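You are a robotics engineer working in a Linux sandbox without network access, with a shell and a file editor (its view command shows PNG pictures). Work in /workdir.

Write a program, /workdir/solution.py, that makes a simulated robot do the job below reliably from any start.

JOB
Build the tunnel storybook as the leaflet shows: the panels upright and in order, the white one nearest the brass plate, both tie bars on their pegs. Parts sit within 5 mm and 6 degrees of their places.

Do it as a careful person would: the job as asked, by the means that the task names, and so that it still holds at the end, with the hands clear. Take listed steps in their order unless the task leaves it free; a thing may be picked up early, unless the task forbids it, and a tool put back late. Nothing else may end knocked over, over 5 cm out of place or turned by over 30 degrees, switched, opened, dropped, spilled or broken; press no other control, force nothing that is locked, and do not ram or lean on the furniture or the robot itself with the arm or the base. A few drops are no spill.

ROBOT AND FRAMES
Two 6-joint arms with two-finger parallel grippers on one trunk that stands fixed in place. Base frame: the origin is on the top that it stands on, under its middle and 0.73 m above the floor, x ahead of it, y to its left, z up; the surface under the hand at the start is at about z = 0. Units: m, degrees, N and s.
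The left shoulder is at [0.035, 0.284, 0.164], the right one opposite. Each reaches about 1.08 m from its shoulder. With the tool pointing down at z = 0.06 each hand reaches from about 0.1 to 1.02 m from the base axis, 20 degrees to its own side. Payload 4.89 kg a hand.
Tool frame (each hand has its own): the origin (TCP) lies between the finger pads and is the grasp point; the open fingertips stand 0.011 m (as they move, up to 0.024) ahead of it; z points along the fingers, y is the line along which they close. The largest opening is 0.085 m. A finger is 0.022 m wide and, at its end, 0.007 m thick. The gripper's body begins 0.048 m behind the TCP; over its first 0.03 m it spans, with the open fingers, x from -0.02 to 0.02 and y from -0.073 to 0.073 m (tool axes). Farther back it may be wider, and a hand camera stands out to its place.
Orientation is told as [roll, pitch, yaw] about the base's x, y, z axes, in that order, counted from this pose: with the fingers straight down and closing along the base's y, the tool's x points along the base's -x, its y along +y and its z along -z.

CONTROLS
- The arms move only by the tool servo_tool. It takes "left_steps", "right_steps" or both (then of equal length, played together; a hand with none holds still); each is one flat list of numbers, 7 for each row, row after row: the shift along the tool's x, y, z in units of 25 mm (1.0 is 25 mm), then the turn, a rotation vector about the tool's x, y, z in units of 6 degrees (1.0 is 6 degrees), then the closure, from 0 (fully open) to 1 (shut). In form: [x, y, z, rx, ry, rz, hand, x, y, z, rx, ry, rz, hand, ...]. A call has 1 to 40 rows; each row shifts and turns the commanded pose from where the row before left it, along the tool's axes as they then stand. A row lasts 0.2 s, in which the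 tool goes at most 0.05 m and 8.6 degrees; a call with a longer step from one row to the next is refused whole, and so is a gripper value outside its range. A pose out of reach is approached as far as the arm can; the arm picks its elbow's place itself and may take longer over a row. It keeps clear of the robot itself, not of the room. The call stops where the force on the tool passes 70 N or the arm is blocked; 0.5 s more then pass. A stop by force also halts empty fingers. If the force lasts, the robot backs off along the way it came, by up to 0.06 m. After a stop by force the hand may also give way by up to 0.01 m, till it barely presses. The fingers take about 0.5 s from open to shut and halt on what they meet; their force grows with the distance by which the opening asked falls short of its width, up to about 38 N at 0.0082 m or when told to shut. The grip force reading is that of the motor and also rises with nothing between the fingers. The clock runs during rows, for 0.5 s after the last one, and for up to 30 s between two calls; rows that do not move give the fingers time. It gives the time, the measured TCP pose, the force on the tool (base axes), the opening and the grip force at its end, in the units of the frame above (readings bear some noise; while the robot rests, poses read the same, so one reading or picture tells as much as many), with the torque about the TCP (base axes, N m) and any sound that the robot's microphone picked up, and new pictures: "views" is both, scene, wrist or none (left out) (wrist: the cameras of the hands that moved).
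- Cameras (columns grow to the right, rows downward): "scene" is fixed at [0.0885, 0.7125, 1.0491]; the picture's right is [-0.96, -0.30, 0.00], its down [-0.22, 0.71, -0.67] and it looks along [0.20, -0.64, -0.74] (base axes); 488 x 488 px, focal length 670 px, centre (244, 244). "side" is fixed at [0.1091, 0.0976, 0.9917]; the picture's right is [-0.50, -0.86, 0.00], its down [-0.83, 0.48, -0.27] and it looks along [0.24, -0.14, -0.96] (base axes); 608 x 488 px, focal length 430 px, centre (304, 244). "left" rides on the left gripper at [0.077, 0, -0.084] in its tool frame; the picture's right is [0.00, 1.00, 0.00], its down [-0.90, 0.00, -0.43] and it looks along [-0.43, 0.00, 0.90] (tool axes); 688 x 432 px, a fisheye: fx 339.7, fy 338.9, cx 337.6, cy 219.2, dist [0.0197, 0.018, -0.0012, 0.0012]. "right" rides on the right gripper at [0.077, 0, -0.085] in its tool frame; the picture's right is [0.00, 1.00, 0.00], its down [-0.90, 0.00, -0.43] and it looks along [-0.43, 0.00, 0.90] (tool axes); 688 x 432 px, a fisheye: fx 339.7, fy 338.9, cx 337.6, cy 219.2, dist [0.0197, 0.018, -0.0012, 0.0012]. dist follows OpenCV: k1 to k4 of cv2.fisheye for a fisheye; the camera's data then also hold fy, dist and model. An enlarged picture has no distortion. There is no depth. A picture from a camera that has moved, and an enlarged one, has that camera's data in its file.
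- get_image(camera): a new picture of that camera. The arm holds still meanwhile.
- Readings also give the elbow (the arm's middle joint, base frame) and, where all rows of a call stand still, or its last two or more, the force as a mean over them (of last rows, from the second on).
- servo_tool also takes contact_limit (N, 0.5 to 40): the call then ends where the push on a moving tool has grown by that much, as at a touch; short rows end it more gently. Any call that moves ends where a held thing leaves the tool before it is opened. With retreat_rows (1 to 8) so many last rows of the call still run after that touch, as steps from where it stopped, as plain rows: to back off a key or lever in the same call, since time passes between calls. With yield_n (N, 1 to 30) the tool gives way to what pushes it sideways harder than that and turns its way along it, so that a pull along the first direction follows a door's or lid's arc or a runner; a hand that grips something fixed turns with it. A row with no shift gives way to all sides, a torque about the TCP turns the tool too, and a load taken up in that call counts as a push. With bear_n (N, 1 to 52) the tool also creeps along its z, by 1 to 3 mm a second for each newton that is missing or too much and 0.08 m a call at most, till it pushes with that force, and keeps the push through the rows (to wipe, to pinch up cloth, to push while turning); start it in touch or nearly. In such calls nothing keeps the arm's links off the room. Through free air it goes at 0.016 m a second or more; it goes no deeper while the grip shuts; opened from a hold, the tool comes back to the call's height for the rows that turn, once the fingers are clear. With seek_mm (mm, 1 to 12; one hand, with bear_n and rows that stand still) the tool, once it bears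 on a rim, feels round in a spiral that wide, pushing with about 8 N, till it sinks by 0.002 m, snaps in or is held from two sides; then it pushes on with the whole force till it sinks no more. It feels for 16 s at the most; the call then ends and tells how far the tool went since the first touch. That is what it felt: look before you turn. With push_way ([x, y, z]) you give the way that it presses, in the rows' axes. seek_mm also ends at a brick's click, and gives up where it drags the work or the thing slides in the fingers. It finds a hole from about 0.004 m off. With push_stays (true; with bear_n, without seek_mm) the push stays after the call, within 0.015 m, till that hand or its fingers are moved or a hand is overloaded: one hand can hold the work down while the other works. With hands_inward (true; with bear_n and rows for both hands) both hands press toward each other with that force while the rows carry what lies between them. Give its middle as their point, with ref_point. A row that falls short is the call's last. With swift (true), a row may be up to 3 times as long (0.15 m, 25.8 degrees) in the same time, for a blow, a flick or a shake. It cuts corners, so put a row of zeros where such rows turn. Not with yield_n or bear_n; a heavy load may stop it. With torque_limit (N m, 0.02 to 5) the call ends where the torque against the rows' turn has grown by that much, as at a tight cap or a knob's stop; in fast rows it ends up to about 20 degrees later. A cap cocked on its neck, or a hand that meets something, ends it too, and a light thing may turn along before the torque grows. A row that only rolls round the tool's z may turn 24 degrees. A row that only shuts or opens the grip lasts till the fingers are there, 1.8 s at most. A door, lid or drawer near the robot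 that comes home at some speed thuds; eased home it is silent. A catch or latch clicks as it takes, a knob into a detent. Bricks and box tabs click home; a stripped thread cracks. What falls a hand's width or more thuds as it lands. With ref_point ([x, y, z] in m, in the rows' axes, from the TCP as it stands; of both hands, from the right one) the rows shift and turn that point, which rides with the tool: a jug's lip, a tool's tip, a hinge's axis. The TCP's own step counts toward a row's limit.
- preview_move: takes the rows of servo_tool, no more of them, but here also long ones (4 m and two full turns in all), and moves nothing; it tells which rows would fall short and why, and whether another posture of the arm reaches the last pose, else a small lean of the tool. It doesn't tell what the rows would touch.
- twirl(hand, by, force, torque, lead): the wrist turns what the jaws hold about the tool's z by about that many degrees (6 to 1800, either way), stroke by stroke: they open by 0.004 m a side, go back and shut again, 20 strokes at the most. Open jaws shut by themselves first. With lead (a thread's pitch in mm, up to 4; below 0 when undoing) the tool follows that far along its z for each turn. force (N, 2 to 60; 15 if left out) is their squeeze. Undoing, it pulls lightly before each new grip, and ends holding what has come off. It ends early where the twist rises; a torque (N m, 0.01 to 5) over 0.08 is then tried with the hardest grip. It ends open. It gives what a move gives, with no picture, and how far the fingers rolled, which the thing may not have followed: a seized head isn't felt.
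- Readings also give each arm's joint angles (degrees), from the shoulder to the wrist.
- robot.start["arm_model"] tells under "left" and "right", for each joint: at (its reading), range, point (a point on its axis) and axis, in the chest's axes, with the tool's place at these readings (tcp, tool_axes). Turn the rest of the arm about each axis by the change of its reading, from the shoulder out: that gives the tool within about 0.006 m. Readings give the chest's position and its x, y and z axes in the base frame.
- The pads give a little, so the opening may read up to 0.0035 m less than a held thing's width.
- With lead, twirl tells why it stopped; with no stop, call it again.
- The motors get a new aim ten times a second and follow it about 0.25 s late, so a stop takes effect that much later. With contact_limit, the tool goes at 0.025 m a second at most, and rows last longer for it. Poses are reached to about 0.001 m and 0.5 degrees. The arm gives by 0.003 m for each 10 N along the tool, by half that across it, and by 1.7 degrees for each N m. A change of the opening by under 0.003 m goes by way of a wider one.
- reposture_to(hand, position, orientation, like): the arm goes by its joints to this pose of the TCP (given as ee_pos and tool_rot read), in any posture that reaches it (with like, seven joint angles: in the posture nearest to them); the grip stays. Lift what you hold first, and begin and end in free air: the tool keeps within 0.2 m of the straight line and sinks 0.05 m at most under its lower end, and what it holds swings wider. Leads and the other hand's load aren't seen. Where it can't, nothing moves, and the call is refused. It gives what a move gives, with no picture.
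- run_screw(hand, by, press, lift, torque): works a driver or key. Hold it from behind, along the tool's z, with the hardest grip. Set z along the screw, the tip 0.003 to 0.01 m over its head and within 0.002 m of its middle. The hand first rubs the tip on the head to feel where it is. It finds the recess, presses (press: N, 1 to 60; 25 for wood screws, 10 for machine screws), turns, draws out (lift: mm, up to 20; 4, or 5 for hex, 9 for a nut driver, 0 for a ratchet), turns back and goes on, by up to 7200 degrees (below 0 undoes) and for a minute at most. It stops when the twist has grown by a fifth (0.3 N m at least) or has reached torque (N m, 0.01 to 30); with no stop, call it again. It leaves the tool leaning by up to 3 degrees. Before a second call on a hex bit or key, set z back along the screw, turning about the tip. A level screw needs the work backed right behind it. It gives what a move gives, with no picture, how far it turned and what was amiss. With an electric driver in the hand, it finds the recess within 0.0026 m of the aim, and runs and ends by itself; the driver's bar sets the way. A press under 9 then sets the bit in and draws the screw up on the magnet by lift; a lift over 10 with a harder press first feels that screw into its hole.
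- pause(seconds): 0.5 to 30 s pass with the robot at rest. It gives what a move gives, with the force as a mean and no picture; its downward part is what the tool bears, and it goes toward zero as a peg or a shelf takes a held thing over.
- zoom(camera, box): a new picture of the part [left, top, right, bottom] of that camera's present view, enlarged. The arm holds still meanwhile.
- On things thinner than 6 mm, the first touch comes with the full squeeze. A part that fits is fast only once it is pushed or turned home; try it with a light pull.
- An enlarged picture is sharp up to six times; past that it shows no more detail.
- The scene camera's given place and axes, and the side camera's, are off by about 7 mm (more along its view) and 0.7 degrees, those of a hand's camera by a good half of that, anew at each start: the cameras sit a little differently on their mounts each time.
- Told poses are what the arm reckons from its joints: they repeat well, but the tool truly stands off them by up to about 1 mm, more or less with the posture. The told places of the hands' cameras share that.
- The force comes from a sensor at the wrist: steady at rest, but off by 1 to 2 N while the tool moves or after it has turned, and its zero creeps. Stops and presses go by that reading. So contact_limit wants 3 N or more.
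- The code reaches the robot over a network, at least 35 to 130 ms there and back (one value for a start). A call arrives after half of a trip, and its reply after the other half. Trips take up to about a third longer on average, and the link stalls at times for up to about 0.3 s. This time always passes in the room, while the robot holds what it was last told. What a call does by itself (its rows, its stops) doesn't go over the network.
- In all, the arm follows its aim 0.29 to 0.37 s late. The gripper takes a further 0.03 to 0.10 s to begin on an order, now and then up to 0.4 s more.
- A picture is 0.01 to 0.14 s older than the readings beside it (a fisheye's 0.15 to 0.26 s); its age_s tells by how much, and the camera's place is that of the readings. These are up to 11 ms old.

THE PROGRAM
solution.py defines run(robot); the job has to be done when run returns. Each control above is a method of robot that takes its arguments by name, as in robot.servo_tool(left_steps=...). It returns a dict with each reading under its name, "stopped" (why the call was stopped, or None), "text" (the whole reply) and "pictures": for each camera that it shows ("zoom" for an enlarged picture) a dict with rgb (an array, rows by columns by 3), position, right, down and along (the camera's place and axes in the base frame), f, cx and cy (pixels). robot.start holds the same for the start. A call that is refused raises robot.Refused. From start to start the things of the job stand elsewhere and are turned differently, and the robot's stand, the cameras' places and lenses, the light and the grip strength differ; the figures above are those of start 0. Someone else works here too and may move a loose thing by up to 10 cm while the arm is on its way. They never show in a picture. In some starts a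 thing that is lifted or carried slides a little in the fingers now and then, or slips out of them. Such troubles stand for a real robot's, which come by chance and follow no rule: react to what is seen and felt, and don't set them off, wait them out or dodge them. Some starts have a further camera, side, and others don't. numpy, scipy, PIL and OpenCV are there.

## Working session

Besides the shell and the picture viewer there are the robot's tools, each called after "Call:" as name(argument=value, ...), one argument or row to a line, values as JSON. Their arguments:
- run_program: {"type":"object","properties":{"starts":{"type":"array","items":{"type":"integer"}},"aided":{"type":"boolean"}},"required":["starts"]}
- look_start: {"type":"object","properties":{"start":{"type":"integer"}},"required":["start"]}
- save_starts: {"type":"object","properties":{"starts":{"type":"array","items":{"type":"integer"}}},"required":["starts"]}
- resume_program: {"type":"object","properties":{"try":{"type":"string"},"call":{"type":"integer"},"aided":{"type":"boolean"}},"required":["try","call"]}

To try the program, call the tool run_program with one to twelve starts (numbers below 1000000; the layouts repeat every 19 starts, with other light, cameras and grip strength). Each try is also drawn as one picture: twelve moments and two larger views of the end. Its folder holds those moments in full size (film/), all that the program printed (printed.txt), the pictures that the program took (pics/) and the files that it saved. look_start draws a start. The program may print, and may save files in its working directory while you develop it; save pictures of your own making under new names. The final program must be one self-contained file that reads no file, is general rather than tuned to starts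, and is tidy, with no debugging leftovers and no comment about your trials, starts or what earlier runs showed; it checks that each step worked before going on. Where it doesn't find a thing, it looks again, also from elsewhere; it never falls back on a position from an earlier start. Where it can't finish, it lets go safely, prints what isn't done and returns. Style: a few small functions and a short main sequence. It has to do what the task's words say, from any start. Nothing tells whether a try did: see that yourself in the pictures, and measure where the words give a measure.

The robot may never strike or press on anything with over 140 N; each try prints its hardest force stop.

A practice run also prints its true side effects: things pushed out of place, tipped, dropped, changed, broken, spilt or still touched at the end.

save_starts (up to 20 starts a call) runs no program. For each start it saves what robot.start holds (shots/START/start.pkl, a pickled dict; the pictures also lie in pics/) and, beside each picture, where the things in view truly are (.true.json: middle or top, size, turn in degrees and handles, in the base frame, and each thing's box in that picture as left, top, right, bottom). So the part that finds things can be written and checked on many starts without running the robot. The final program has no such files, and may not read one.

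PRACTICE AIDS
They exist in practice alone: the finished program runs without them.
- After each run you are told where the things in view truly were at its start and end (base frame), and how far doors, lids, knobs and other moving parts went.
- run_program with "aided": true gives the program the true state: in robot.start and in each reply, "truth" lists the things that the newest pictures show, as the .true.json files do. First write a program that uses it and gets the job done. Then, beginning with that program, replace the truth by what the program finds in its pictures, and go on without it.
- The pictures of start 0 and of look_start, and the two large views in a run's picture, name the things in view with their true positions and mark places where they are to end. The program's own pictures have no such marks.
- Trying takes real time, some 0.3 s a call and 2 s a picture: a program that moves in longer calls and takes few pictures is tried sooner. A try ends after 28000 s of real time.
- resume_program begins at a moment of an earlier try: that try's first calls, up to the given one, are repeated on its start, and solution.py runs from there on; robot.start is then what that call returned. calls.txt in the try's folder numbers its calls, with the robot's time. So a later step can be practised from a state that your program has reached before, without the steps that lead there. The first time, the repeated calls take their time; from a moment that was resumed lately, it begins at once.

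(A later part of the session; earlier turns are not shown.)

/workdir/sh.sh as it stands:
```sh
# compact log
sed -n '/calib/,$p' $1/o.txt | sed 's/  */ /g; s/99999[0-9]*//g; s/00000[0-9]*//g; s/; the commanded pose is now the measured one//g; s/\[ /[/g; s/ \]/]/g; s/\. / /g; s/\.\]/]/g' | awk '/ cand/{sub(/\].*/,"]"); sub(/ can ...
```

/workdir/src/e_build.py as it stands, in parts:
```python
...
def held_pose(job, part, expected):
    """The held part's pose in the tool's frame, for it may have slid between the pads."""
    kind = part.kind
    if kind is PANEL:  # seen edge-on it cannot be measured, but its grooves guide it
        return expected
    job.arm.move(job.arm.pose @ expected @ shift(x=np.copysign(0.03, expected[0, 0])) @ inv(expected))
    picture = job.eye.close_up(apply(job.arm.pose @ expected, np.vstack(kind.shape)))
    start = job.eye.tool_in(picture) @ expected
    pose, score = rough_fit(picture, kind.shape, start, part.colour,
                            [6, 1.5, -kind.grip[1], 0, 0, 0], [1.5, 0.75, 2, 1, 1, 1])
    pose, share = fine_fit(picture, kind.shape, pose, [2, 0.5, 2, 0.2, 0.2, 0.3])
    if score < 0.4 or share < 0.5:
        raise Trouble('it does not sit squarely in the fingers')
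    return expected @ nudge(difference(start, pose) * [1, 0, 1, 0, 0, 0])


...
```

```bash
cd /workdir; for d in runs/034*; do sh sh.sh $d | tail -n +2 | sed 's/MOVED[^|]*|//g; s/grip [^|]*|//g; s/SLID[^|]*|//g; s/touch[^|]*|//g; s/[a-z]* \(side\|panel\) \[[^;]*;//g; s/the fingers//g; s/r[.0-9]* f[.0-9]* held[^|]*|//g; s/instead of 14//g' | cut -c1-600; done
```

```text
# 34 back tie bar | r0.69 f0.86 seen 37 [-1.1 0.7 0 -0.1 0] |    r0.70 f0.96 seen 52 [-1.1 -0.3 0.1 0.1 0] | r0.71 f0.95 seen 55 [-0.8 -0.3 0.2 0.1 0] |    stood ([0.17, -0.109, 0.007], 91.0, 90) |
# 66 back tie bar | r0.43 f0.44 r0.89 f0.99 seen 69 [-1 0.1 -1.9 -0.3 90] |    ! 76 pick  closed to 10 mm  | r0.42 f0.45 r0.91 f0.99 seen 80 [-1 -0.2 -1.9 0.5 90] |    ! 87 pick  closed to 10 mm  | r0.39 f0.44 r0.86 f0.99 seen 91 [-0.7 0.3 -1.9 0.5 90] |    ! 98 pick  closed to 10 mm  | r0.42 f0.45 r0.89 f0.99 seen 102 [-1.2 -0.3 -1.8 0.5 90] |    ! 109 pick  closed to 10 mm  | r0.43 f0.44 r0.89 f0.98 seen 113 [-1.4 -0.8 -1.8 0.5 90] |    ! 120 pick  closed to 10 mm  | r0.42 f0.45 r0.89 f0.98 seen 124 [-1.4 -0.5 -1.8 -0.4 90] |five tries did not bring the back tie bar to its place |
END calls 125 t 234.9 real 320 cpu 44 |
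# 34 back tie bar | r0.69 f0.94 seen 37 [0.5 0.9 0.1 0.1 0] |    ! 42 pick  closed to 0 mm  | r0.06 f0.07 r0.06 f0.09 r0.07 f0.08 r0.08 f0.12 seen 49 None |           back tie bar [0.9 1.1 0 -1 0]; front tie bar [-1.3 -0.4 0 1 0]; r0.63 f0.87 seen 68 [0.4 0.5 0 0.2 0] |    r0.62 f0.95 seen 83 [0.7 0.5 -0 0.2 0] | r0.63 f0.94 seen 86 [1 0.2 0 0.2 0] |    stood ([0.17, -0.11, 0.005], -96.0, 0) | r0.64 f0.95 seen 100 [-1 -0.4 0.1 0.1 0] |    stood ([0.162, -0.111, 0.005], -89.0, 0) | r0.62 f0.95 seen 114 [-0.5 -0.1 0 0.6 0] |    stood ([0.163, -0.11, 0.005], -95.0, 0) |
# 125 back tie bar | r0.61 f0.94 seen 128 [-1 0.1 0.1 0.1 0] |    r0.66 f0.98 seen 143 [0.3 0.7 0 0 0] |done ([0.211, -0.11, 0.005], 90.0, 0) | r0.68 f0.97 seen 146 [0.3 0.7 0.1 0 0] |    stood ([0.158, -0.111, 0.005], 88.0, 0) | r0.68 f0.98 seen 160 [1 0.5 0.1 -0.2 0] |    stood ([0.173, -0.11, 0.007], 90.0, 90) |
# 171 back tie bar | r0.38 f0.55 r0.76 f0.91 seen 174 [0.7 0.4 -1.9 -0.2 90] |     ! 181 pick  closed to 10 mm  | r0.34 f0.40 r0.76 f0.92 seen 185 [0.5 0.9 -1.9 -0.1 90] |done ([0.179, -0.11, 0.007], 90.0, 90) | r0.36 f0.40 r0.77 f0.93 seen 188 [0.7 0.6 -1.9 -0.1 90] |   ! 195 pick  closed to 10 mm  | r0.37 f0.40 r0.76 f0.93 seen 199 [0.3 0.6 -1.8 -0.1 90] |    ! 206 pick  closed to 10 mm  | r0.37 f0.39 r0.77 f0.94 seen 210 [0.2 0.1 -1.8 -0 90] |   ! 217 pick  closed to 10 mm  |
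# 218 back tie bar | r0.36 f0.44 r0.75 f0.92 seen 221 [0.3 0.9 -1.7 0 90] |    ! 228 pick  closed to 10 mm  | r0.36 f0.42 r0.73 f0.93 seen 232 [0.4 0.8 -1.8 -0.1 90] |done ([0.209, -0.11, 0.007], 90.0, 90) | r0.39 f0.52 r0.76 f0.93 seen 235 [0.4 0.6 -1.7 -0.1 90] |   ! 242 pick  closed to 10 mm  | r0.38 f0.46 r0.77 f0.95 seen 246 [0.6 0.7 -1.7 0 90] |    ! 253 pick  closed to 10 mm  | r0.39 f0.50 r0.78 f0.94 seen 257 [0.1 0.9 -1.7 0 90] |    ! 264 pick  closed to 10 mm  |
# 265 back tie bar | r0.40 f0.62 r0.78 f0.92 seen 268 [0.3 0.1 -1.7 -0 90] |    ! 275 pick  closed to 10 mm  | r0.39 f0.49 r0.76 f0.94 seen 279 [1 0.2 -1.7 0 90] |    ! 286 pick  closed to 10 mm  | r0.41 f0.50 r0.78 f0.95 seen 290 [1.2 1 -1.7 0.1 90] |   ! 297 pick  closed to 10 mm  | r0.40 f0.63 r0.74 f0.93 seen 301 [0.8 0.2 -1.8 0 90] |    ! 308 pick  closed to 10 mm  | r0.40 f0.55 r0.75 f0.93 seen 312 [0.7 0.7 -1.8 0.2 90] |    ! 319 pick  closed to 10 mm  | r0.70 f0.96 seen 323 [0.5 0 0.2 0.1 180] |five tries did not bring the back tie bar to its place |
END calls 324 t 581.6 real 740 cpu 86 |
# 34 back tie bar | r0.70 f0.98 seen 37 [1 0.2 0.1 -0.4 0] |    r0.68 f0.99 seen 52 [1 -1 0.1 0.1 0] | r0.70 f0.98 seen 55 [1.1 -1 0.2 0.1 0] |    stood ([0.173, -0.111, 0.007], 90.0, 90) |
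# 66 back tie bar | r0.43 f0.43 r0.84 f0.98 seen 69 [1.2 -0.3 -1.9 -0.2 90] |    ! 76 pick  closed to 10 mm  | r0.41 f0.44 r0.85 f0.99 seen 80 [1 -0.5 -1.9 -0.3 90] |    ! 87 pick  closed to 10 mm  | r0.42 f0.44 r0.86 f0.98 seen 91 [0.6 -0.8 -1.9 0.3 90] |    ! 98 pick  closed to 10 mm  | r0.43 f0.42 r0.84 f0.99 seen 102 [0.5 -1 -1.9 0.2 90] |    ! 109 pick  closed to 10 mm  | r0.41 f0.44 r0.80 f0.98 seen 113 [0.5 -0.3 -1.8 0.1 90] |    ! 120 pick  closed to 10 mm  | r0.43 f0.41 r0.83 f0.98 seen 124 [0.9 -0.5 -1.8 0.1 90] |five tries did not bring the back tie bar to its place |
END calls 125 t 226.8 real 322 cpu 43 |
```

```bash
cd /workdir; tail -40 /tmp/bash_jobs.1000/4c79dcd675aa/stdout; grep -c BAD /tmp/bash_jobs.1000/4c79dcd675aa/stdout; wc -l src/*
```

```text
start44 [28. 95. -1.] bla:67/26 bla:55/26 ora:44/0 red:55/0 blu:59/22 pin:67/11 tea:55/0 yel:67/14 gre:52/0 whi:75/25 bro:85/17 bro:84/17
start45 [ 0. 97.  0.] bla:58/18 bla:57/18 ora:51/13 red:56/16 blu:60/19 pin:56/0 tea:57/11 yel:57/21 gre:28/0 whi:57/28 bro:88/12 bro:79/12
start46 [36. 95. -1.] bla:65/31 bla:59/31 ora:43/11 red:61/10 blu:61/21 pin:64/11 tea:69/11 yel:52/0 gre:50/11 whi:69/25 bro:88/14 bro:86/14
start47 [-8. 96.  0.] bla:61/26 bla:48/26 ora:39/13 red:50/10 blu:54/21 pin:28/0 tea:41/0 yel:42/0 gre:39/0 whi:36/26 bro:51/13 bro:21/13
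start48 [-6. 92.  0.] bla:58/22 bla:57/22 ora:38/10 red:58/10 blu:51/18 pin:57/10 tea:49/0 yel:59/11 gre:42/0 whi:73/28 bro:87/17 bro:84/17
start49 [-3. 94.  1.] bla:60/16 bla:52/16 ora:46/0 red:53/0 blu:53/17 pin:59/12 tea:42/10 yel:49/11 gre:43/0 whi:61/19 bro:82/13 bro:71/13
start50 [-6. 96.  0.] bla:57/20 bla:39/20 ora:40/10 red:56/0 blu:38/20 pin:56/10 tea:34/0 yel:48/0 gre:23/0 whi:53/23 bro:82/16 bro:68/13
start51 [60. 95.  1.] bla:60/21 bla:60/21 ora:50/0 red:44/0 blu:62/18 pin:53/12 tea:55/0 yel:64/11 gre:50/10 whi:57/29 bro:86/19 bro:85/19
start52 [100.  96.   2.] bla:68/22 bla:68/22 ora:36/0 red:53/10 blu:60/24 pin:58/12 tea:55/10 yel:46/0 gre:50/0 whi:62/19 bro:89/17 bro:82/17
start53 [ 9. 95. -1.] bla:63/18 bla:59/18 ora:44/13 red:63/11 blu:52/20 pin:60/0 tea:56/13 yel:56/10 gre:31/0 whi:67/20 bro:85/13 bro:82/13
start54 [ 7. 95. -0.] bla:64/23 bla:56/23 ora:43/10 red:60/10 blu:63/19 pin:63/14 tea:51/0 yel:54/11 gre:53/0 whi:73/22 bro:88/18 bro:83/18
start55 [12. 95. -1.] bla:65/19 bla:61/19 ora:47/11 red:64/12 blu:57/25 pin:62/12 tea:63/13 yel:59/12 gre:43/13 whi:72/26 bro:86/16 bro:85/15
start22 [-6. 96.  0.] bla:59/19 bla:56/19 ora:50/14 red:58/14 blu:59/21 pin:63/13 tea:43/0 yel:55/20 gre:38/11 whi:49/21 bro:88/16 bro:65/12
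start23 [ 5. 94.  0.] bla:51/26 bla:45/26 ora:50/11 red:55/10 blu:55/15 pin:49/12 tea:48/0 yel:54/13 gre:59/0 whi:60/24 bro:83/17 bro:82/17
start24 [ 1. 96.  1.] bla:61/29 bla:56/29 ora:53/10 red:55/0 blu:65/24 pin:65/13 tea:62/12 yel:48/0 gre:43/0 whi:63/30 bro:86/17 bro:78/14
start25 [-4. 95. -1.] bla:57/32 bla:55/32 ora:47/12 red:48/11 blu:59/25 pin:58/0 tea:58/10 yel:54/11 gre:49/0 whi:61/28 bro:85/14 bro:83/14
start26 [-2. 97.  0.] bla:63/32 bla:58/32 ora:43/10 red:55/16 blu:60/22 pin:63/0 tea:62/11 yel:46/17 gre:54/0 whi:70/33 bro:88/13 bro:81/12
start27 [12. 96. -1.] bla:66/26 bla:60/26 ora:BAD13/18 red:52/10 blu:56/21 pin:54/10 tea:68/13 yel:35/0 gre:45/0 whi:62/28 bro:90/18 bro:88/18
start28 [-6. 96.  0.] bla:60/16 bla:48/16 ora:38/12 red:53/0 blu:54/21 pin:33/0 tea:36/10 yel:44/11 gre:32/0 whi:41/25 bro:61/14 bro:30/14
start29 [ 0. 94.  0.] bla:53/20 bla:50/20 ora:43/10 red:57/10 blu:44/16 pin:59/13 tea:52/10 yel:47/0 gre:25/0 whi:64/24 bro:83/14 bro:71/14
start30 [-3. 96.  1.] bla:62/18 bla:61/18 ora:58/11 red:58/10 blu:61/19 pin:60/13 tea:44/0 yel:55/10 gre:49/0 whi:67/27 bro:88/15 bro:82/15
start31 [-2. 94.  0.] bla:60/20 bla:56/20 ora:41/10 red:52/0 blu:43/21 pin:61/11 tea:54/11 yel:53/0 gre:43/10 whi:63/31 bro:81/14 bro:79/14
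start32 [60. 95.  1.] bla:60/23 bla:49/23 ora:52/12 red:45/0 blu:61/18 pin:53/11 tea:59/10 yel:62/10 gre:51/11 whi:50/22 bro:87/24 bro:83/24
start33 [ 9. 94. -1.] bla:62/15 bla:58/15 ora:45/0 red:55/10 blu:48/23 pin:62/15 tea:61/11 yel:47/0 gre:28/0 whi:61/22 bro:88/17 bro:83/17
1
  147 src/a_head.py
  208 src/b_vision.py
  118 src/c_arm.py
  143 src/d_job.py
  217 src/e_build.py
   28 src/f_main.py
   20 src/y_test.py
   97 src/z_debug.py
  978 total
```

```bash
cd /workdir; cat src/a_head.py src/b_vision.py
```

```text
"""Builds the tunnel storybook with the left arm, guided by its hand camera and its force sensor."""
import itertools
from collections import namedtuple

import cv2
import numpy as np
from numpy.linalg import inv, norm
from scipy.optimize import least_squares
from scipy.spatial.transform import Rotation

MM = 0.001


class Trouble(Exception):
    """A step did not work."""


# ---------------------------------------------------------------- poses (4 x 4 matrices; metres and degrees)

def shift(x=0.0, y=0.0, z=0.0):
    pose = np.eye(4)
    pose[:3, 3] = x, y, z
    return pose


def turn(x=0.0, y=0.0, z=0.0):
    pose = np.eye(4)
    pose[:3, :3] = cv2.Rodrigues(np.radians([x, y, z]))[0]
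    return pose


def frame(position, axes):
    return shift(*position) @ turn(*turn_of(np.transpose(axes)))


def turn_of(pose):
    return Rotation.from_matrix(pose[:3, :3]).as_rotvec(degrees=True)


def nudge(six):
    """A small change of pose: a shift in mm and a turn in degrees."""
    return shift(*np.multiply(six[:3], MM)) @ turn(*six[3:])


def difference(pose, other):
    """The nudge that leads from one pose to the other."""
    change = inv(pose) @ other
    return np.r_[change[:3, 3] / MM, turn_of(change)]


def apply(pose, points):
    return np.asarray(points) @ pose[:3, :3].T + pose[:3, 3]


def raised(pose, height):
    return shift(z=max(0, height - pose[2, 3])) @ pose


def level(pose):
    return shift(*pose[:3, 3]) @ turn(z=np.degrees(np.arctan2(pose[1, 0], pose[0, 0])))


def tool_at(x, y, z, pitch=0.0, yaw=0.0):
    return shift(x, y, z) @ turn(z=yaw) @ turn(y=pitch) @ DOWN


DOWN = turn(y=180)


# ---------------------------------------------------------------- the kit and the hand
# A part's frame lies in the middle of its top, with x along it, y to its front and z up.
# A shape is a list of convex pieces, each given by its corners (written in mm).

def block(xs, ys, zs):
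    return np.array(list(itertools.product(xs, ys, zs)), float) * MM


def pleat(x):
    corners = np.vstack([block((x - 6.6, x + 6.6), [2.4], (-94, -6)), block((x - 4, x + 4), [2.4], [0]),
                         block((x - 2.9, x + 2.9), [11.6], (-94, -6)), block((x - 1.6, x + 1.6), [10.6], [0])])
    return np.clip(corners, [-71 * MM, -1, -1], [71 * MM, 1, 1])


def ring(x, radius, z):
    return np.array([[x + radius * np.cos(a), radius * np.sin(a), z] for a in np.arange(10) * np.pi / 5]) * MM


def peg(x):
    return np.vstack([ring(x, 2.5, 0), ring(x, 2.5, 9), ring(x, 1, 14)])


def fingers(opening):
    """The fingers' shape in the tool's frame, at an opening in mm."""
    gap, back = opening / 2, 13 * (opening / 85) ** 3
    sections = [(11.5, gap, gap + 8, 12, 24), (11.5, gap, gap + 14, -20, 12), (20, gap + 2.5, gap + 27, -35, -20),
                (20, gap + 2.5, gap / 2 + 48, -50, -35), (20, gap / 2 + 5, gap / 4 + 64, -80, -50)]
    return [block((-x, x), (side * inner, side * outer), (root - back, tip - back))
            for side in (-1, 1) for x, inner, outer, root, tip in sections]


WRIST = [block((-45, 45), (-45, 45), (-160, -80)), block((45, 105), (-45, 45), (-130, -72))]
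PLINTH_TOP = [block((-78, 78), (-78, 78), [0])]
SLOTS = [block((-71.35, 71.35), (y - 2.47, y + 2.47), [0]) for y in (-63.25, 63.25)]
BRASS_PLATE = block(range(-71, -64, 2), range(-25, 26, 5), [0])

# In mm: the size; how high the top is where the part is laid out; where the fingertips go (y, z); the opening of the
# fingers as they come and as they let go; how far the part goes in; how much higher the hand may stop with it home.
Kind = namedtuple('Kind', 'shape length width height top grip opening release entry slack', defaults=[None] * 5)
PLINTH = Kind(PLINTH_TOP + SLOTS, 156, 156, 26, top=32)
SIDE = Kind([block((-71, 71), (-2.4, 2.4), (-112, 0)), block((-69.5, 69.5), (-1.4, 1.4), (-114, -112)),
             *map(pleat, (-67, *range(-51, 52, 17), 67)), peg(-65), peg(65)],
            142, 14, 114, top=119, grip=(4.6, -26), opening=38, release=26, entry=20, slack=4)
PANEL = Kind([np.vstack([block((-55.5, 55.5), (-1.15, 1.15), (-92, 0)),
                         block((-59.3, 59.3), (-1.15, 1.15), (-87, -5))]),
              block((-55.5, 55.5), (-1.15, 1.15), [0])],
             118, 2.3, 92, top=97, grip=(0, -22), opening=22, release=6, entry=94, slack=26)
BAR = Kind([block((-74, 74), (-7, 7), (-10, 0)), block((-74, 74), (-7, 7), [0]),
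            ring(-63.25, 3.3, 0), ring(63.25, 3.3, 0)],
           148, 14, 10, top=10, grip=(0, -9.5), opening=28, release=22, entry=14, slack=3.5)
BAR_ON_EDGE = [block((-74, 74), (-5, 5), (-10, 4)), block((-74, 74), (-5, 5), [4])]
LEAFLET = [block((-280, 280), (-100, 0), (0, 300))]  # from the middle of its foot, along its sloping face
LEAFLET_SLOPE = 27

LEAFLET_ORDER = ['orange', 'red', 'blue', 'pink', 'teal', 'yellow', 'green', 'white']  # back to front

# Each paint's hue as (log red/green, log blue/green), less that of the table.
HUES = {'orange': (0.4, -0.58), 'red': (0.83, 0.16), 'blue': (-0.36, 0.8), 'pink': (0.44, 0.5),
        'teal': (-0.78, 0.2), 'yellow': (0.0, -0.75), 'green': (-0.7, -0.19), 'white': (-0.1, 0.19),
        'black': (-0.16, 0.32)}


class Part:
    """A part of the kit: `place` is where it belongs in the plinth's frame, `pose` where it was last seen."""

    def __init__(self, name, kind, colour, place=None):
        self.name, self.kind, self.colour, self.place = name, kind, colour, place
        self.pose, self.guesses, self.built = None, [], False


def leaflet_parts():
    """The parts in the order of the leaflet's steps. The plinth's x points away from its brass plate."""
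    return ([Part(name + ' side', SIDE, 'black', nudge([0, y, 94, 0, 0, yaw]))
             for name, y, yaw in (('left', 63.25, 180), ('right', -63.25, 0))]
            + [Part(colour + ' panel', PANEL, colour, nudge([59.5 - 17 * groove, 0, 92, 0, 0, 90]))
               for groove, colour in enumerate(LEAFLET_ORDER)]
            + [Part(name + ' tie bar', BAR, 'brown', nudge([x, 0, 104, 0, 0, 90]))
               for name, x in (('back', 65), ('front', -65))])


# ---------------------------------------------------------------- pictures

def sample(image, pixels):
    """The image's values at an array of pixel positions."""
    at = pixels.reshape(len(pixels), -1, 2).astype(np.float32)
    values = cv2.remap(image, at, None, cv2.INTER_LINEAR, borderMode=cv2.BORDER_REPLICATE)
    return values.reshape(pixels.shape[:-1] + image.shape[2:])


def span(reach, step):
    return np.arange(-reach, reach + step / 2, step)


def ramp(value, zero, one):
    return np.clip((value - zero) / (one - zero), 0, 1)


def told_pose(data):
    return frame(data['position'], [data['right'], data['down'], data['along']])


def project(data, camera, points):
    """The pixels at which a camera with this lens data and this pose sees the points."""
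    local = apply(inv(camera), points)
    scale = 1 / np.maximum(local[..., 2:], MM)
    if data.get('model') == 'fisheye':
        radius = np.maximum(norm(local[..., :2], axis=-1, keepdims=True), 1e-9)
        angle = np.arctan2(radius, local[..., 2:])
        scale = angle * np.polyval([*data['dist'][::-1], 1], angle ** 2) / radius
    return local[..., :2] * scale * [data['f'], data.get('fy', data['f'])] + [data['cx'] - 0.5, data['cy'] - 0.5]


def hidden(viewpoint, points, things):
    """Which points lie behind a piece of these (shape, pose) pairs."""
    behind = np.zeros(points.shape[:-1], bool)
    for shape, pose in things:
        origin = apply(inv(pose), viewpoint)
        slopes = np.float32(1 / np.moveaxis(apply(inv(pose), points) - origin + 1e-12, -1, 0))
        for piece in shape:
            ends = np.float32([piece.min(axis=0), piece.max(axis=0)] - origin)
            first, second = (np.einsum('i,i...->i...', end, slopes) for end in ends)
            enter, leave = np.minimum(first, second).max(axis=0), np.maximum(first, second).min(axis=0)
            behind |= (enter < leave) & (enter > 0) & (enter < 0.995)
    return behind


def hue_and_light(rgb):
    logs = np.log(cv2.GaussianBlur(np.float32(rgb), (0, 0), 0.7) + 8)
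    return logs[..., ::2] - logs[..., 1:2], logs.mean(axis=2)


class Picture:
    """A picture with its camera's pose and what stands in its view; hue and light are relative to the table's."""

    def __init__(self, data, camera, table_hue, things):
        self.data, self.camera, self.things = data, camera, things
        hue, light = hue_and_light(data['rgb'])
        self.hue = hue - np.float32(table_hue)
        self.light = light - np.average(light, weights=(self.likeness('table') + 0.001) * np.exp(2 * light))
        self.tone = np.dstack([self.hue, 0.6 * self.light])

    def project(self, points):
        return project(self.data, self.camera, points)

    def shows(self, points):
        pixels = self.project(points)
        inside = np.all((pixels > 3) & (pixels < np.array(self.light.shape[::-1]) - 4), axis=-1)
        return inside & ~hidden(self.camera[:3, 3], points, self.things)

    def likeness(self, colour):
        """For each pixel, from 0 to 1, how much it looks like that colour."""
        strength = norm(self.hue, axis=2)
        if colour == 'table':
            return ramp(strength, 0.2, 0.1)
        if colour == 'brown':
            redness = self.hue @ np.float32([0.85, 0.53])
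            return ramp(redness, 0.02, 0.07) * ramp(redness, 0.3, 0.2) * ramp(strength, 0.45, 0.3)
        paint = np.float32(HUES[colour])
        along = self.hue @ paint / (paint @ paint)
        aside = self.hue @ np.float32([-paint[1], paint[0]]) / norm(paint)
        alike = ramp(along, 0.1, 0.6) * np.exp(-(aside / (0.05 + 0.15 * strength)) ** 2)
        if colour == 'white':
            alike *= ramp(self.light, -0.7, -0.3) * ramp(along, 2.2, 1.6)
        if colour == 'black':
            alike *= ramp(self.light, 0.1, -0.25) * ramp(along, 1.7, 1.3)
        return alike


# ---------------------------------------------------------------- finding things in a plan of the table

CELL = 2 * MM
PLAN = np.stack(np.meshgrid(np.arange(-0.04, 0.76, CELL), np.arange(-0.72, 0.44, CELL), [0.0], indexing='ij'),
                axis=-1)[:, :, 0]


def plan_view(pictures, colour, height):
    """Where the pictures agree that something of this colour lies at this height."""
    points = PLAN + [0, 0, height]
    total, count = 0, 0
    for picture in pictures:
        shown = picture.shows(points)
        total = total + shown * np.log(sample(picture.likeness(colour), picture.project(points)) + 0.1)
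        count = count + shown
    return np.float32((np.exp(total / np.maximum(count, 1)) - 0.1) * np.minimum(count / min(2, len(pictures)), 1))


def patch_mean(plan, length, width, yaw):
    """The plan's mean over a turned rectangle (sizes in mm) around each cell."""
    reach = int(np.hypot(length / 2, width / 2) * MM / CELL) + 2
    x, y = np.mgrid[-reach:reach + 1, -reach:reach + 1] * CELL / MM
    cos, sin = np.cos(np.radians(yaw)), np.sin(np.radians(yaw))
    kernel = (ramp(abs(x * cos + y * sin), length / 2 + 1, length / 2 - 1)
              * ramp(abs(y * cos - x * sin), width / 2 + 1, width / 2 - 1))
    return cv2.filter2D(plan, -1, np.float32(kernel / kernel.sum()), borderType=cv2.BORDER_CONSTANT)


def find_patches(plan, allowed, length, width):
    """The poses of the three rectangles that stand out most in the allowed part of the plan, best first."""
    score, heading = np.zeros_like(plan), np.zeros_like(plan)
    share = length * width / ((length + 24) * (width + 24))
    for yaw in range(0, 180, 3):
        inner, outer = patch_mean(plan, length, width, yaw), patch_mean(plan, length + 24, width + 24, yaw)
        contrast = allowed * (inner - outer) / (1 - share)
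        heading[contrast > score] = yaw
        score = np.maximum(score, contrast)
    poses = []
    while len(poses) < 3 and score.max() > 0.1:
        cell = np.unravel_index(score.argmax(), score.shape)
        poses.append(shift(*PLAN[cell]) @ turn(z=heading[cell]))
        local = apply(inv(poses[-1]), PLAN)[..., :2] / MM
        score[np.all(abs(local) < [length * 0.8, width / 2 + 14], axis=-1)] = 0
    return poses


# ---------------------------------------------------------------- fitting a shape's outline to a picture

def outline(picture, shape, pose):
    """Points on the shape's visible outline and marks, in its frame, and their outward directions in the picture."""
    rows, covered = [], np.zeros(picture.light.shape, np.uint8)
    for piece in shape:
        pixels = picture.project(apply(pose, piece))
        hull = cv2.convexHull(np.float32(pixels), returnPoints=False)[:, 0]
        solid = np.ptp(piece[:, 2]) > 0
        if solid:
            cv2.fillConvexPoly(covered, np.int32(np.clip(pixels[hull], -1e5, 1e5) * 16), 1, shift=4)
        for a, b in zip(hull, np.roll(hull, -1)):
            (right, down), length = pixels[b] - pixels[a], norm(pixels[b] - pixels[a])
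            rows += [[*point, down / length, -right / length, solid]
                     for point in np.linspace(piece[a], piece[b], int(1.6 * np.sqrt(length)))[1:-1]]
    points, normals, solid = np.split(np.reshape(rows, (-1, 6)), [3, 5], axis=1)
    outside = picture.project(apply(pose, points)) + 2.5 * normals
    keep = picture.shows(apply(pose, points)) & (sample(covered, outside) * solid[:, 0] == 0)
    if keep.sum() < 15:
        raise Trouble('the camera has no view of it')
    return points[keep], normals[keep]


def nearest_edges(picture, pixels, normals, reach):
    """The clearest edge within `reach` pixels across each outline point, and a weight for its contrast."""
    steps = np.arange(-reach - 1, reach + 1.1, 0.25)
    lines = pixels[:, None] + normals[:, None] * steps[:, None]
    tangents = normals[:, None, ::-1] * [1, -1]
    profile = np.mean([sample(picture.tone, lines + tangents * k) for k in (-1.5, 0, 1.5)], axis=0)
    contrast = norm(profile[:, 8:] - profile[:, :-8], axis=2)
    best = (contrast * (1 - 0.3 * (steps[4:-4] / reach) ** 2)).argmax(axis=1)
    weights = ramp(contrast[np.arange(len(best)), best], 0.02, 0.08)
    return pixels + normals * steps[4:-4][best, None], weights


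def rough_fit(picture, shape, pose, colour, ranges, steps):
    """Searches ever more finely for the pose with the colour inside its outline and contrast across it."""
    points, normals = outline(picture, shape, pose)
    layers = np.float32(np.dstack([picture.tone, picture.likeness(colour)]))
    pixels_per_mm = picture.data['f'] * MM / norm(apply(pose, points) - picture.camera[:3, 3], axis=1, keepdims=True)

    def score(nudges, margin):
        poses = np.array([pose @ nudge(six) for six in nudges])
        pixels = picture.project(points @ poses[:, :3, :3].transpose(0, 2, 1) + poses[:, None, :3, 3])
        change = sample(layers, pixels - margin * normals) - sample(layers, pixels + margin * normals)
        return (ramp(norm(change[..., :3], axis=2), 0.03, 0.25) + change[..., 3]).mean(axis=1) / 2

    nudges = np.array(list(itertools.product(*map(span, ranges, steps))))
    around = np.array(list(itertools.product(*map(span, np.minimum(ranges, steps), steps))))
    for scale in (1, 0.5, 0.25):
        margin = np.maximum(2, scale * pixels_per_mm)
        scores = np.concatenate([score(some, margin) for some in np.array_split(nudges, len(nudges) // 1000 + 1)])
        order = np.argsort(0.002 * norm(nudges, axis=1) - scores)
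        best, nudges = nudges[order[0]], np.unique(np.vstack(nudges[order[:30], None] + around * scale / 2), axis=0)
    return pose @ nudge(best), scores[order[0]]


def fine_fit(picture, shape, pose, leeway):
    """The pose that lays the outline on the picture's edges, and the share of the outline that has an edge."""
    six = np.zeros(6)
    for reach in (7, 4, 2.5):
        points, normals = outline(picture, shape, pose @ nudge(six * leeway))

        def place(values):
            return picture.project(apply(pose @ nudge(values * leeway), points))

        def misses(values):
            return ((place(values) - edges) * normals).sum(axis=1)

        edges, weights = nearest_edges(picture, place(six), normals, reach)
        six = least_squares(lambda values: np.r_[weights * np.tanh(misses(values) * 3 / reach), values], six).x
    return pose @ nudge(six * leeway), np.mean(weights * (abs(misses(six)) < 1.2))
```

```bash
cd /workdir; cat src/c_arm.py src/d_job.py
```

```text
# ---------------------------------------------------------------- the arm and its camera

class Arm:
    """Moves one arm. Rows are relative, so `pose` keeps track of the pose that was last commanded."""

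    def __init__(self, robot, name):
        self.robot, self.name, self.reply, self.closure = robot, name, robot.start, 0.0
        self.root = np.add(robot.start['arm_model'][name]['point'][0], robot.start['chest position'])
        self.pose = self.measured()

    def measured(self):
        roll, pitch, yaw = self.reply[self.name + '_tool_rot']
        return shift(*self.reply[self.name + '_ee_pos']) @ turn(z=yaw) @ turn(y=pitch) @ turn(x=roll) @ DOWN

    def opening(self):
        return self.reply[self.name + '_gripper_width'] / MM

    def holds(self):
        return self.closure == 1 and self.opening() > 1

    def posture(self, pose):
        """The first joint's angle, how far the arm stretches and how far the last joint turns."""
        wrist, offset = apply(pose, [0, 0, -0.242]) - self.root, np.copysign(0.134, self.root[1])
        bearing = np.arctan2(wrist[1], wrist[0]) + np.arcsin(np.clip(offset / norm(wrist[:2]), -1, 1))
        across = np.array([-np.sin(bearing), np.cos(bearing), 0])
        link = np.cross(pose[:3, 2], across)
        link /= norm(link)
        twist = np.arccos(np.clip(-pose[:3, 0] @ link, -1, 1))
        return np.degrees(bearing), norm(wrist - 0.1 * link + offset * across), np.degrees(twist)

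    def numbers(self, pose):
        """Position, lean and yaw, with the yaw counted so that no path crosses the last joint's stop."""
        axis = np.cross([0, 0, -1], pose[:3, 2])
        lean = axis * np.degrees(np.arctan2(norm(axis), -pose[2, 2])) / max(norm(axis), 1e-9)
        yaw, bearing = turn_of(turn(*-lean) @ pose @ DOWN)[2], self.posture(pose)[0]
        return np.r_[pose[:3, 3], lean[:2], (yaw - bearing + 180) % 360 - 180 + bearing]

    def path(self, goals, step, swing):
        poses = [self.pose]
        for goal in goals:
            a, b = self.numbers(poses[-1]), self.numbers(goal)
            count = int(max(norm(b[:3] - a[:3]) / step, norm(b[3:] - a[3:]) / swing)) + 1
            poses += [shift(*q[:3]) @ turn(*q[3:5]) @ turn(z=q[5]) @ DOWN for q in np.linspace(a, b, count + 1)[1:]]
        return poses

    def rows(self, poses):
        rows = [[*difference(a, b) / [25, 25, 25, 6, 6, 6], self.closure] for a, b in zip(poses, poses[1:])]
        return {self.name + '_steps': np.ravel(rows).tolist()}

    def reaches(self, *goals):
        if any(stretch > 0.805 or twist > 168 for _, stretch, twist in map(self.posture, goals)):
            return False
        return 'every row is in reach' in self.robot.preview_move(**self.rows(self.path(goals, 0.15, 30)))['text']

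    def play(self, poses, **options):
        """Goes through the poses; returns why the arm stopped early, or None."""
        self.reply = self.robot.servo_tool(**self.rows(poses), **options)
        self.pose = self.measured() if self.reply['stopped'] else poses[-1]
        return self.reply['stopped']

    def move(self, *goals, opening=None, step=0.04):
        if opening is not None:
            self.closure = 1 - opening / 85
        poses = self.path([*goals, goals[-1], goals[-1]], step, 7.5)
        for first in range(0, len(poses) - 1, 40):
            if self.play(poses[first:first + 41]):
                raise Trouble(self.reply['stopped'])
        miss = difference(self.pose, self.measured())
        self.pose = self.pose @ nudge(miss * (1 if norm(miss) > 2.5 else 0.25))

    def touch(self, goal, force):
        """Goes slowly to the goal; returns whether something stopped the hand on the way."""
        return bool(self.play(self.path([goal], 0.01, 3), contact_limit=force))

    def feel_round(self):
        """Bears down lightly and circles until what the hand holds sinks in; returns whether it did."""
        height = self.measured()[2, 3]
        self.play([self.pose] * 3, bear_n=10, seek_mm=5, push_way=(-self.pose[2, :3]).tolist())
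        self.pose = self.measured()
        return self.pose[2, 3] < height - 3 * MM

    def open_to(self, opening):
        self.move(self.pose, opening=opening)


class Eye:
    """The hand's camera; `fix` corrects its told pose."""

    def __init__(self, robot, arm):
        self.robot, self.arm, self.lens = robot, arm, robot.start['pictures'][arm.name]
        self.mount = inv(arm.pose) @ told_pose(self.lens)
        self.fix, self.table_hue = np.eye(4), None

    def develop(self, data, things):
        if self.table_hue is None:
            table = project(data, told_pose(data), PLAN[100:280:3, 200:460:3])
            self.table_hue = np.median(sample(hue_and_light(data['rgb'])[0], table), axis=(0, 1))
        tool = told_pose(data) @ inv(self.mount)
        return Picture(data, told_pose(data) @ self.fix, self.table_hue,
                       [(fingers(self.arm.opening() - 3), tool), *things])

    def tool_in(self, picture):
        return picture.camera @ inv(self.mount @ self.fix)

    def wide(self):
        return self.develop(self.robot.get_image(camera=self.arm.name)['pictures'][self.arm.name], [])

    def close_up(self, points, things=()):
        pixels = project(self.lens, self.arm.pose @ self.mount @ self.fix, points)
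        box = np.clip([pixels.min(axis=0) - 35, pixels.max(axis=0) + 35], 0, self.lens['rgb'].shape[1::-1])
        reply = self.robot.zoom(camera=self.arm.name, box=box.astype(int).ravel().tolist())
        return self.develop(reply['pictures']['zoom'], things)

    def aimed_at(self, point, distance, pitch, yaw):
        """The tool's pose from which the camera sees the point just above the fingertips."""
        return tool_at(*point, pitch, yaw) @ shift(*-apply(self.mount, [0, -0.15 * distance, distance]))


# ---------------------------------------------------------------- finding the plinth and the parts

OVERVIEWS = [(0.44, 0.15, 0.40, 15), (0.30, 0.02, 0.36, 5), (0.34, -0.12, 0.36, 28), (0.30, -0.25, 0.32, 10),
             (0.48, -0.12, 0.33, 15)]  # x, y, z, pitch
CLEAR_HEIGHT = 0.165  # what is carried passes over the book and the racks at this height


class Job:
    """The arm, its camera and what is known of the table."""

    def __init__(self, robot):
        self.arm, self.other_arm = Arm(robot, 'left'), Arm(robot, 'right')
        self.eye = Eye(robot, self.arm)
        self.plinth, self.parts = Part('plinth', PLINTH, 'brown'), leaflet_parts()
        self.leaflet, self.pictures = None, []

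    def goal(self, part):
        return self.plinth.pose @ part.place

    def around(self, part):
        """The (shape, pose) pairs of all known things but this part."""
        return [(LEAFLET, self.leaflet)] + [(other.kind.shape, other.pose) for other in [self.plinth, *self.parts]
                                            if other is not part and other.pose is not None]


def make_room(job):
    job.arm.move(raised(job.arm.pose, 0.40), tool_at(*OVERVIEWS[0]))
    job.other_arm.move(raised(job.other_arm.pose, 0.42), tool_at(0.42, -0.22, 0.6), tool_at(0.18, -0.115, 0.69, 0, 20))


def overview(job, yaw=0):
    pictures = []
    job.arm.open_to(85)
    for view in OVERVIEWS:
        if job.arm.reaches(tool_at(*view) @ turn(z=yaw)):
            job.arm.move(tool_at(*view) @ turn(z=yaw))
            pictures.append(job.eye.wide())
    return pictures


def footprint(part, margin):
    local = apply(inv(part.pose), PLAN)[..., :2] / MM
    return np.all(abs(local) < np.divide([part.kind.length, part.kind.width], 2) + margin, axis=-1)


def candidates(job, part, pictures):
    """Where the overview suggests that the part is, likeliest first, with its front toward the robot."""
    kind, allowed = part.kind, True
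    plan = plan_view(pictures, part.colour, (kind.top - min(kind.height / 5, 5)) * MM)
    if part is not job.plinth:
        aside, ahead, _ = np.moveaxis(apply(inv(job.leaflet), PLAN), -1, 0)
        allowed = footprint(job.plinth, 330) & ~footprint(job.plinth, 12)
        allowed &= (ahead > 0.01) | (abs(aside) > 0.24 - ahead)
    for other in job.parts:
        if other is not part and other.pose is not None:
            if other.colour == part.colour:
                plan *= ~footprint(other, 8)
            elif kind is BAR:
                allowed &= ~footprint(other, 25)
    poses = find_patches(plan, allowed, kind.length, max(kind.width, 4))
    return [raised(pose, kind.top * MM) for pose in poses]


def fit_plinth(picture, pose):
    pose, _ = rough_fit(picture, PLINTH_TOP, pose, 'brown', [15, 15, 0, 0, 0, 4], [1.5, 1.5, 1, 1, 1, 1])
    pose = max((pose @ turn(z=yaw) for yaw in (0, 90, 180, 270)),
               key=lambda turned: sample(picture.light, picture.project(apply(turned, BRASS_PLATE))).mean())
    pose, _ = rough_fit(picture, PLINTH.shape, pose, 'brown', [6, 6, 9, 0, 0, 1], [1.5, 1.5, 3, 1, 1, 1])
    return fine_fit(picture, PLINTH.shape, pose, [5, 5, 5, 2, 2, 2])


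def calibrate(job, guess):
    """Fits the camera's mounting error and the plinth's pose to views of the plinth from several sides."""
    eye, sights = job.eye, []
    for pitch, yaw, aside in ((25, 0, 50), (20, 80, 40), (0, 80, -40), (0, 0, -50), (0, 0, 50), (0, -90, 50),
                              (0, -90, -50), (25, -90, -40)):
        job.arm.move(eye.aimed_at(guess[:3, 3], 0.27, pitch, yaw) @ shift(y=aside * MM))
        picture = eye.close_up(apply(guess, PLINTH_TOP[0]))
        pose, share = fit_plinth(picture, guess)
        if share > 0.5:
            sights.append((picture.camera, inv(picture.camera) @ pose))
            guess = shift(*pose[:2, 3], guess[2, 3]) @ turn(z=turn_of(pose)[2])

    def unpack(values):
        return nudge(values[:6]), guess @ nudge([*values[6:9], 0, 0, values[9]])

    def misses(values):
        fix, plinth = unpack(values)
        seen = [difference(plinth, camera @ fix @ pose) / [0.3, 0.3, 0.4, 0.25, 0.25, 0.1] for camera, pose in sights]
        return np.r_[np.ravel(seen), values / [4, 4, 4, 0.4, 0.4, 0.4, 20, 20, 1, 5]]

    if len(sights) >= 6:
        eye.fix, job.plinth.pose = unpack(least_squares(misses, np.zeros(10), loss='soft_l1').x)


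def find_leaflet(job, pictures):
    """The leaflet's foot is the long straight edge behind the plinth at which the table's colour ends."""
    table = plan_view(pictures, 'table', 0)
    offset = PLAN - job.plinth.pose[:3, 3]
    behind = (offset[..., 0] > 0.1) & (abs(offset[..., 1]) < 0.25)
    feet = find_patches(np.roll(table, 2, axis=0) - np.roll(table, -2, axis=0), behind, 420, 6)
    return feet[0] @ turn(x=LEAFLET_SLOPE) if feet else None


def find_parts(job, pictures):
    job.pictures = pictures
    loose = [part for part in job.parts if not part.built]
    for part in loose:
        part.pose = None
    for part in loose:
        part.guesses = candidates(job, part, pictures)
        part.pose = part.guesses[0] if part.guesses else None


def survey(job):
    """Finds the plinth, the leaflet and the parts, looking again with the hand turned if need be."""
    for yaw in (0, 45, -45):
        pictures = overview(job, yaw)
        for guess in candidates(job, job.plinth, pictures)[:1]:
            calibrate(job, guess)
        for picture in pictures:
            picture.camera = told_pose(picture.data) @ job.eye.fix
        if job.plinth.pose is not None:
            job.leaflet = find_leaflet(job, pictures)
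        if job.leaflet is not None:
            return find_parts(job, pictures)
    raise Trouble('the plinth and the leaflet were not found')


def free_spot(job, bar):
    """A pose for the bar on the bare table, with room all round it."""
    free = ramp(plan_view(job.pictures, 'table', 0), 0.2, 0.5)
    for arm, distance in ((job.arm, 0.26), (job.other_arm, 0.12)):
        free *= norm(PLAN[..., :2] - arm.root[:2], axis=-1) > distance
    for other in [job.plinth, *job.parts]:
        if other is not bar and other.pose is not None:
            free *= ~footprint(other, 5 if other.kind is BAR else 35)
    room = np.array([2 * patch_mean(free, BAR.length + 12, BAR.width + 44, yaw)
                     + patch_mean(free, BAR.length + 40, BAR.width + 80, yaw) for yaw in range(0, 180, 15)])
    best, *cell = np.unravel_index(np.argmax(room - 0.1 * norm(PLAN - [0.2, 0, 0], axis=-1)), room.shape)
    return shift(*PLAN[tuple(cell)][:2], BAR.top * MM) @ turn(z=15 * best)
```

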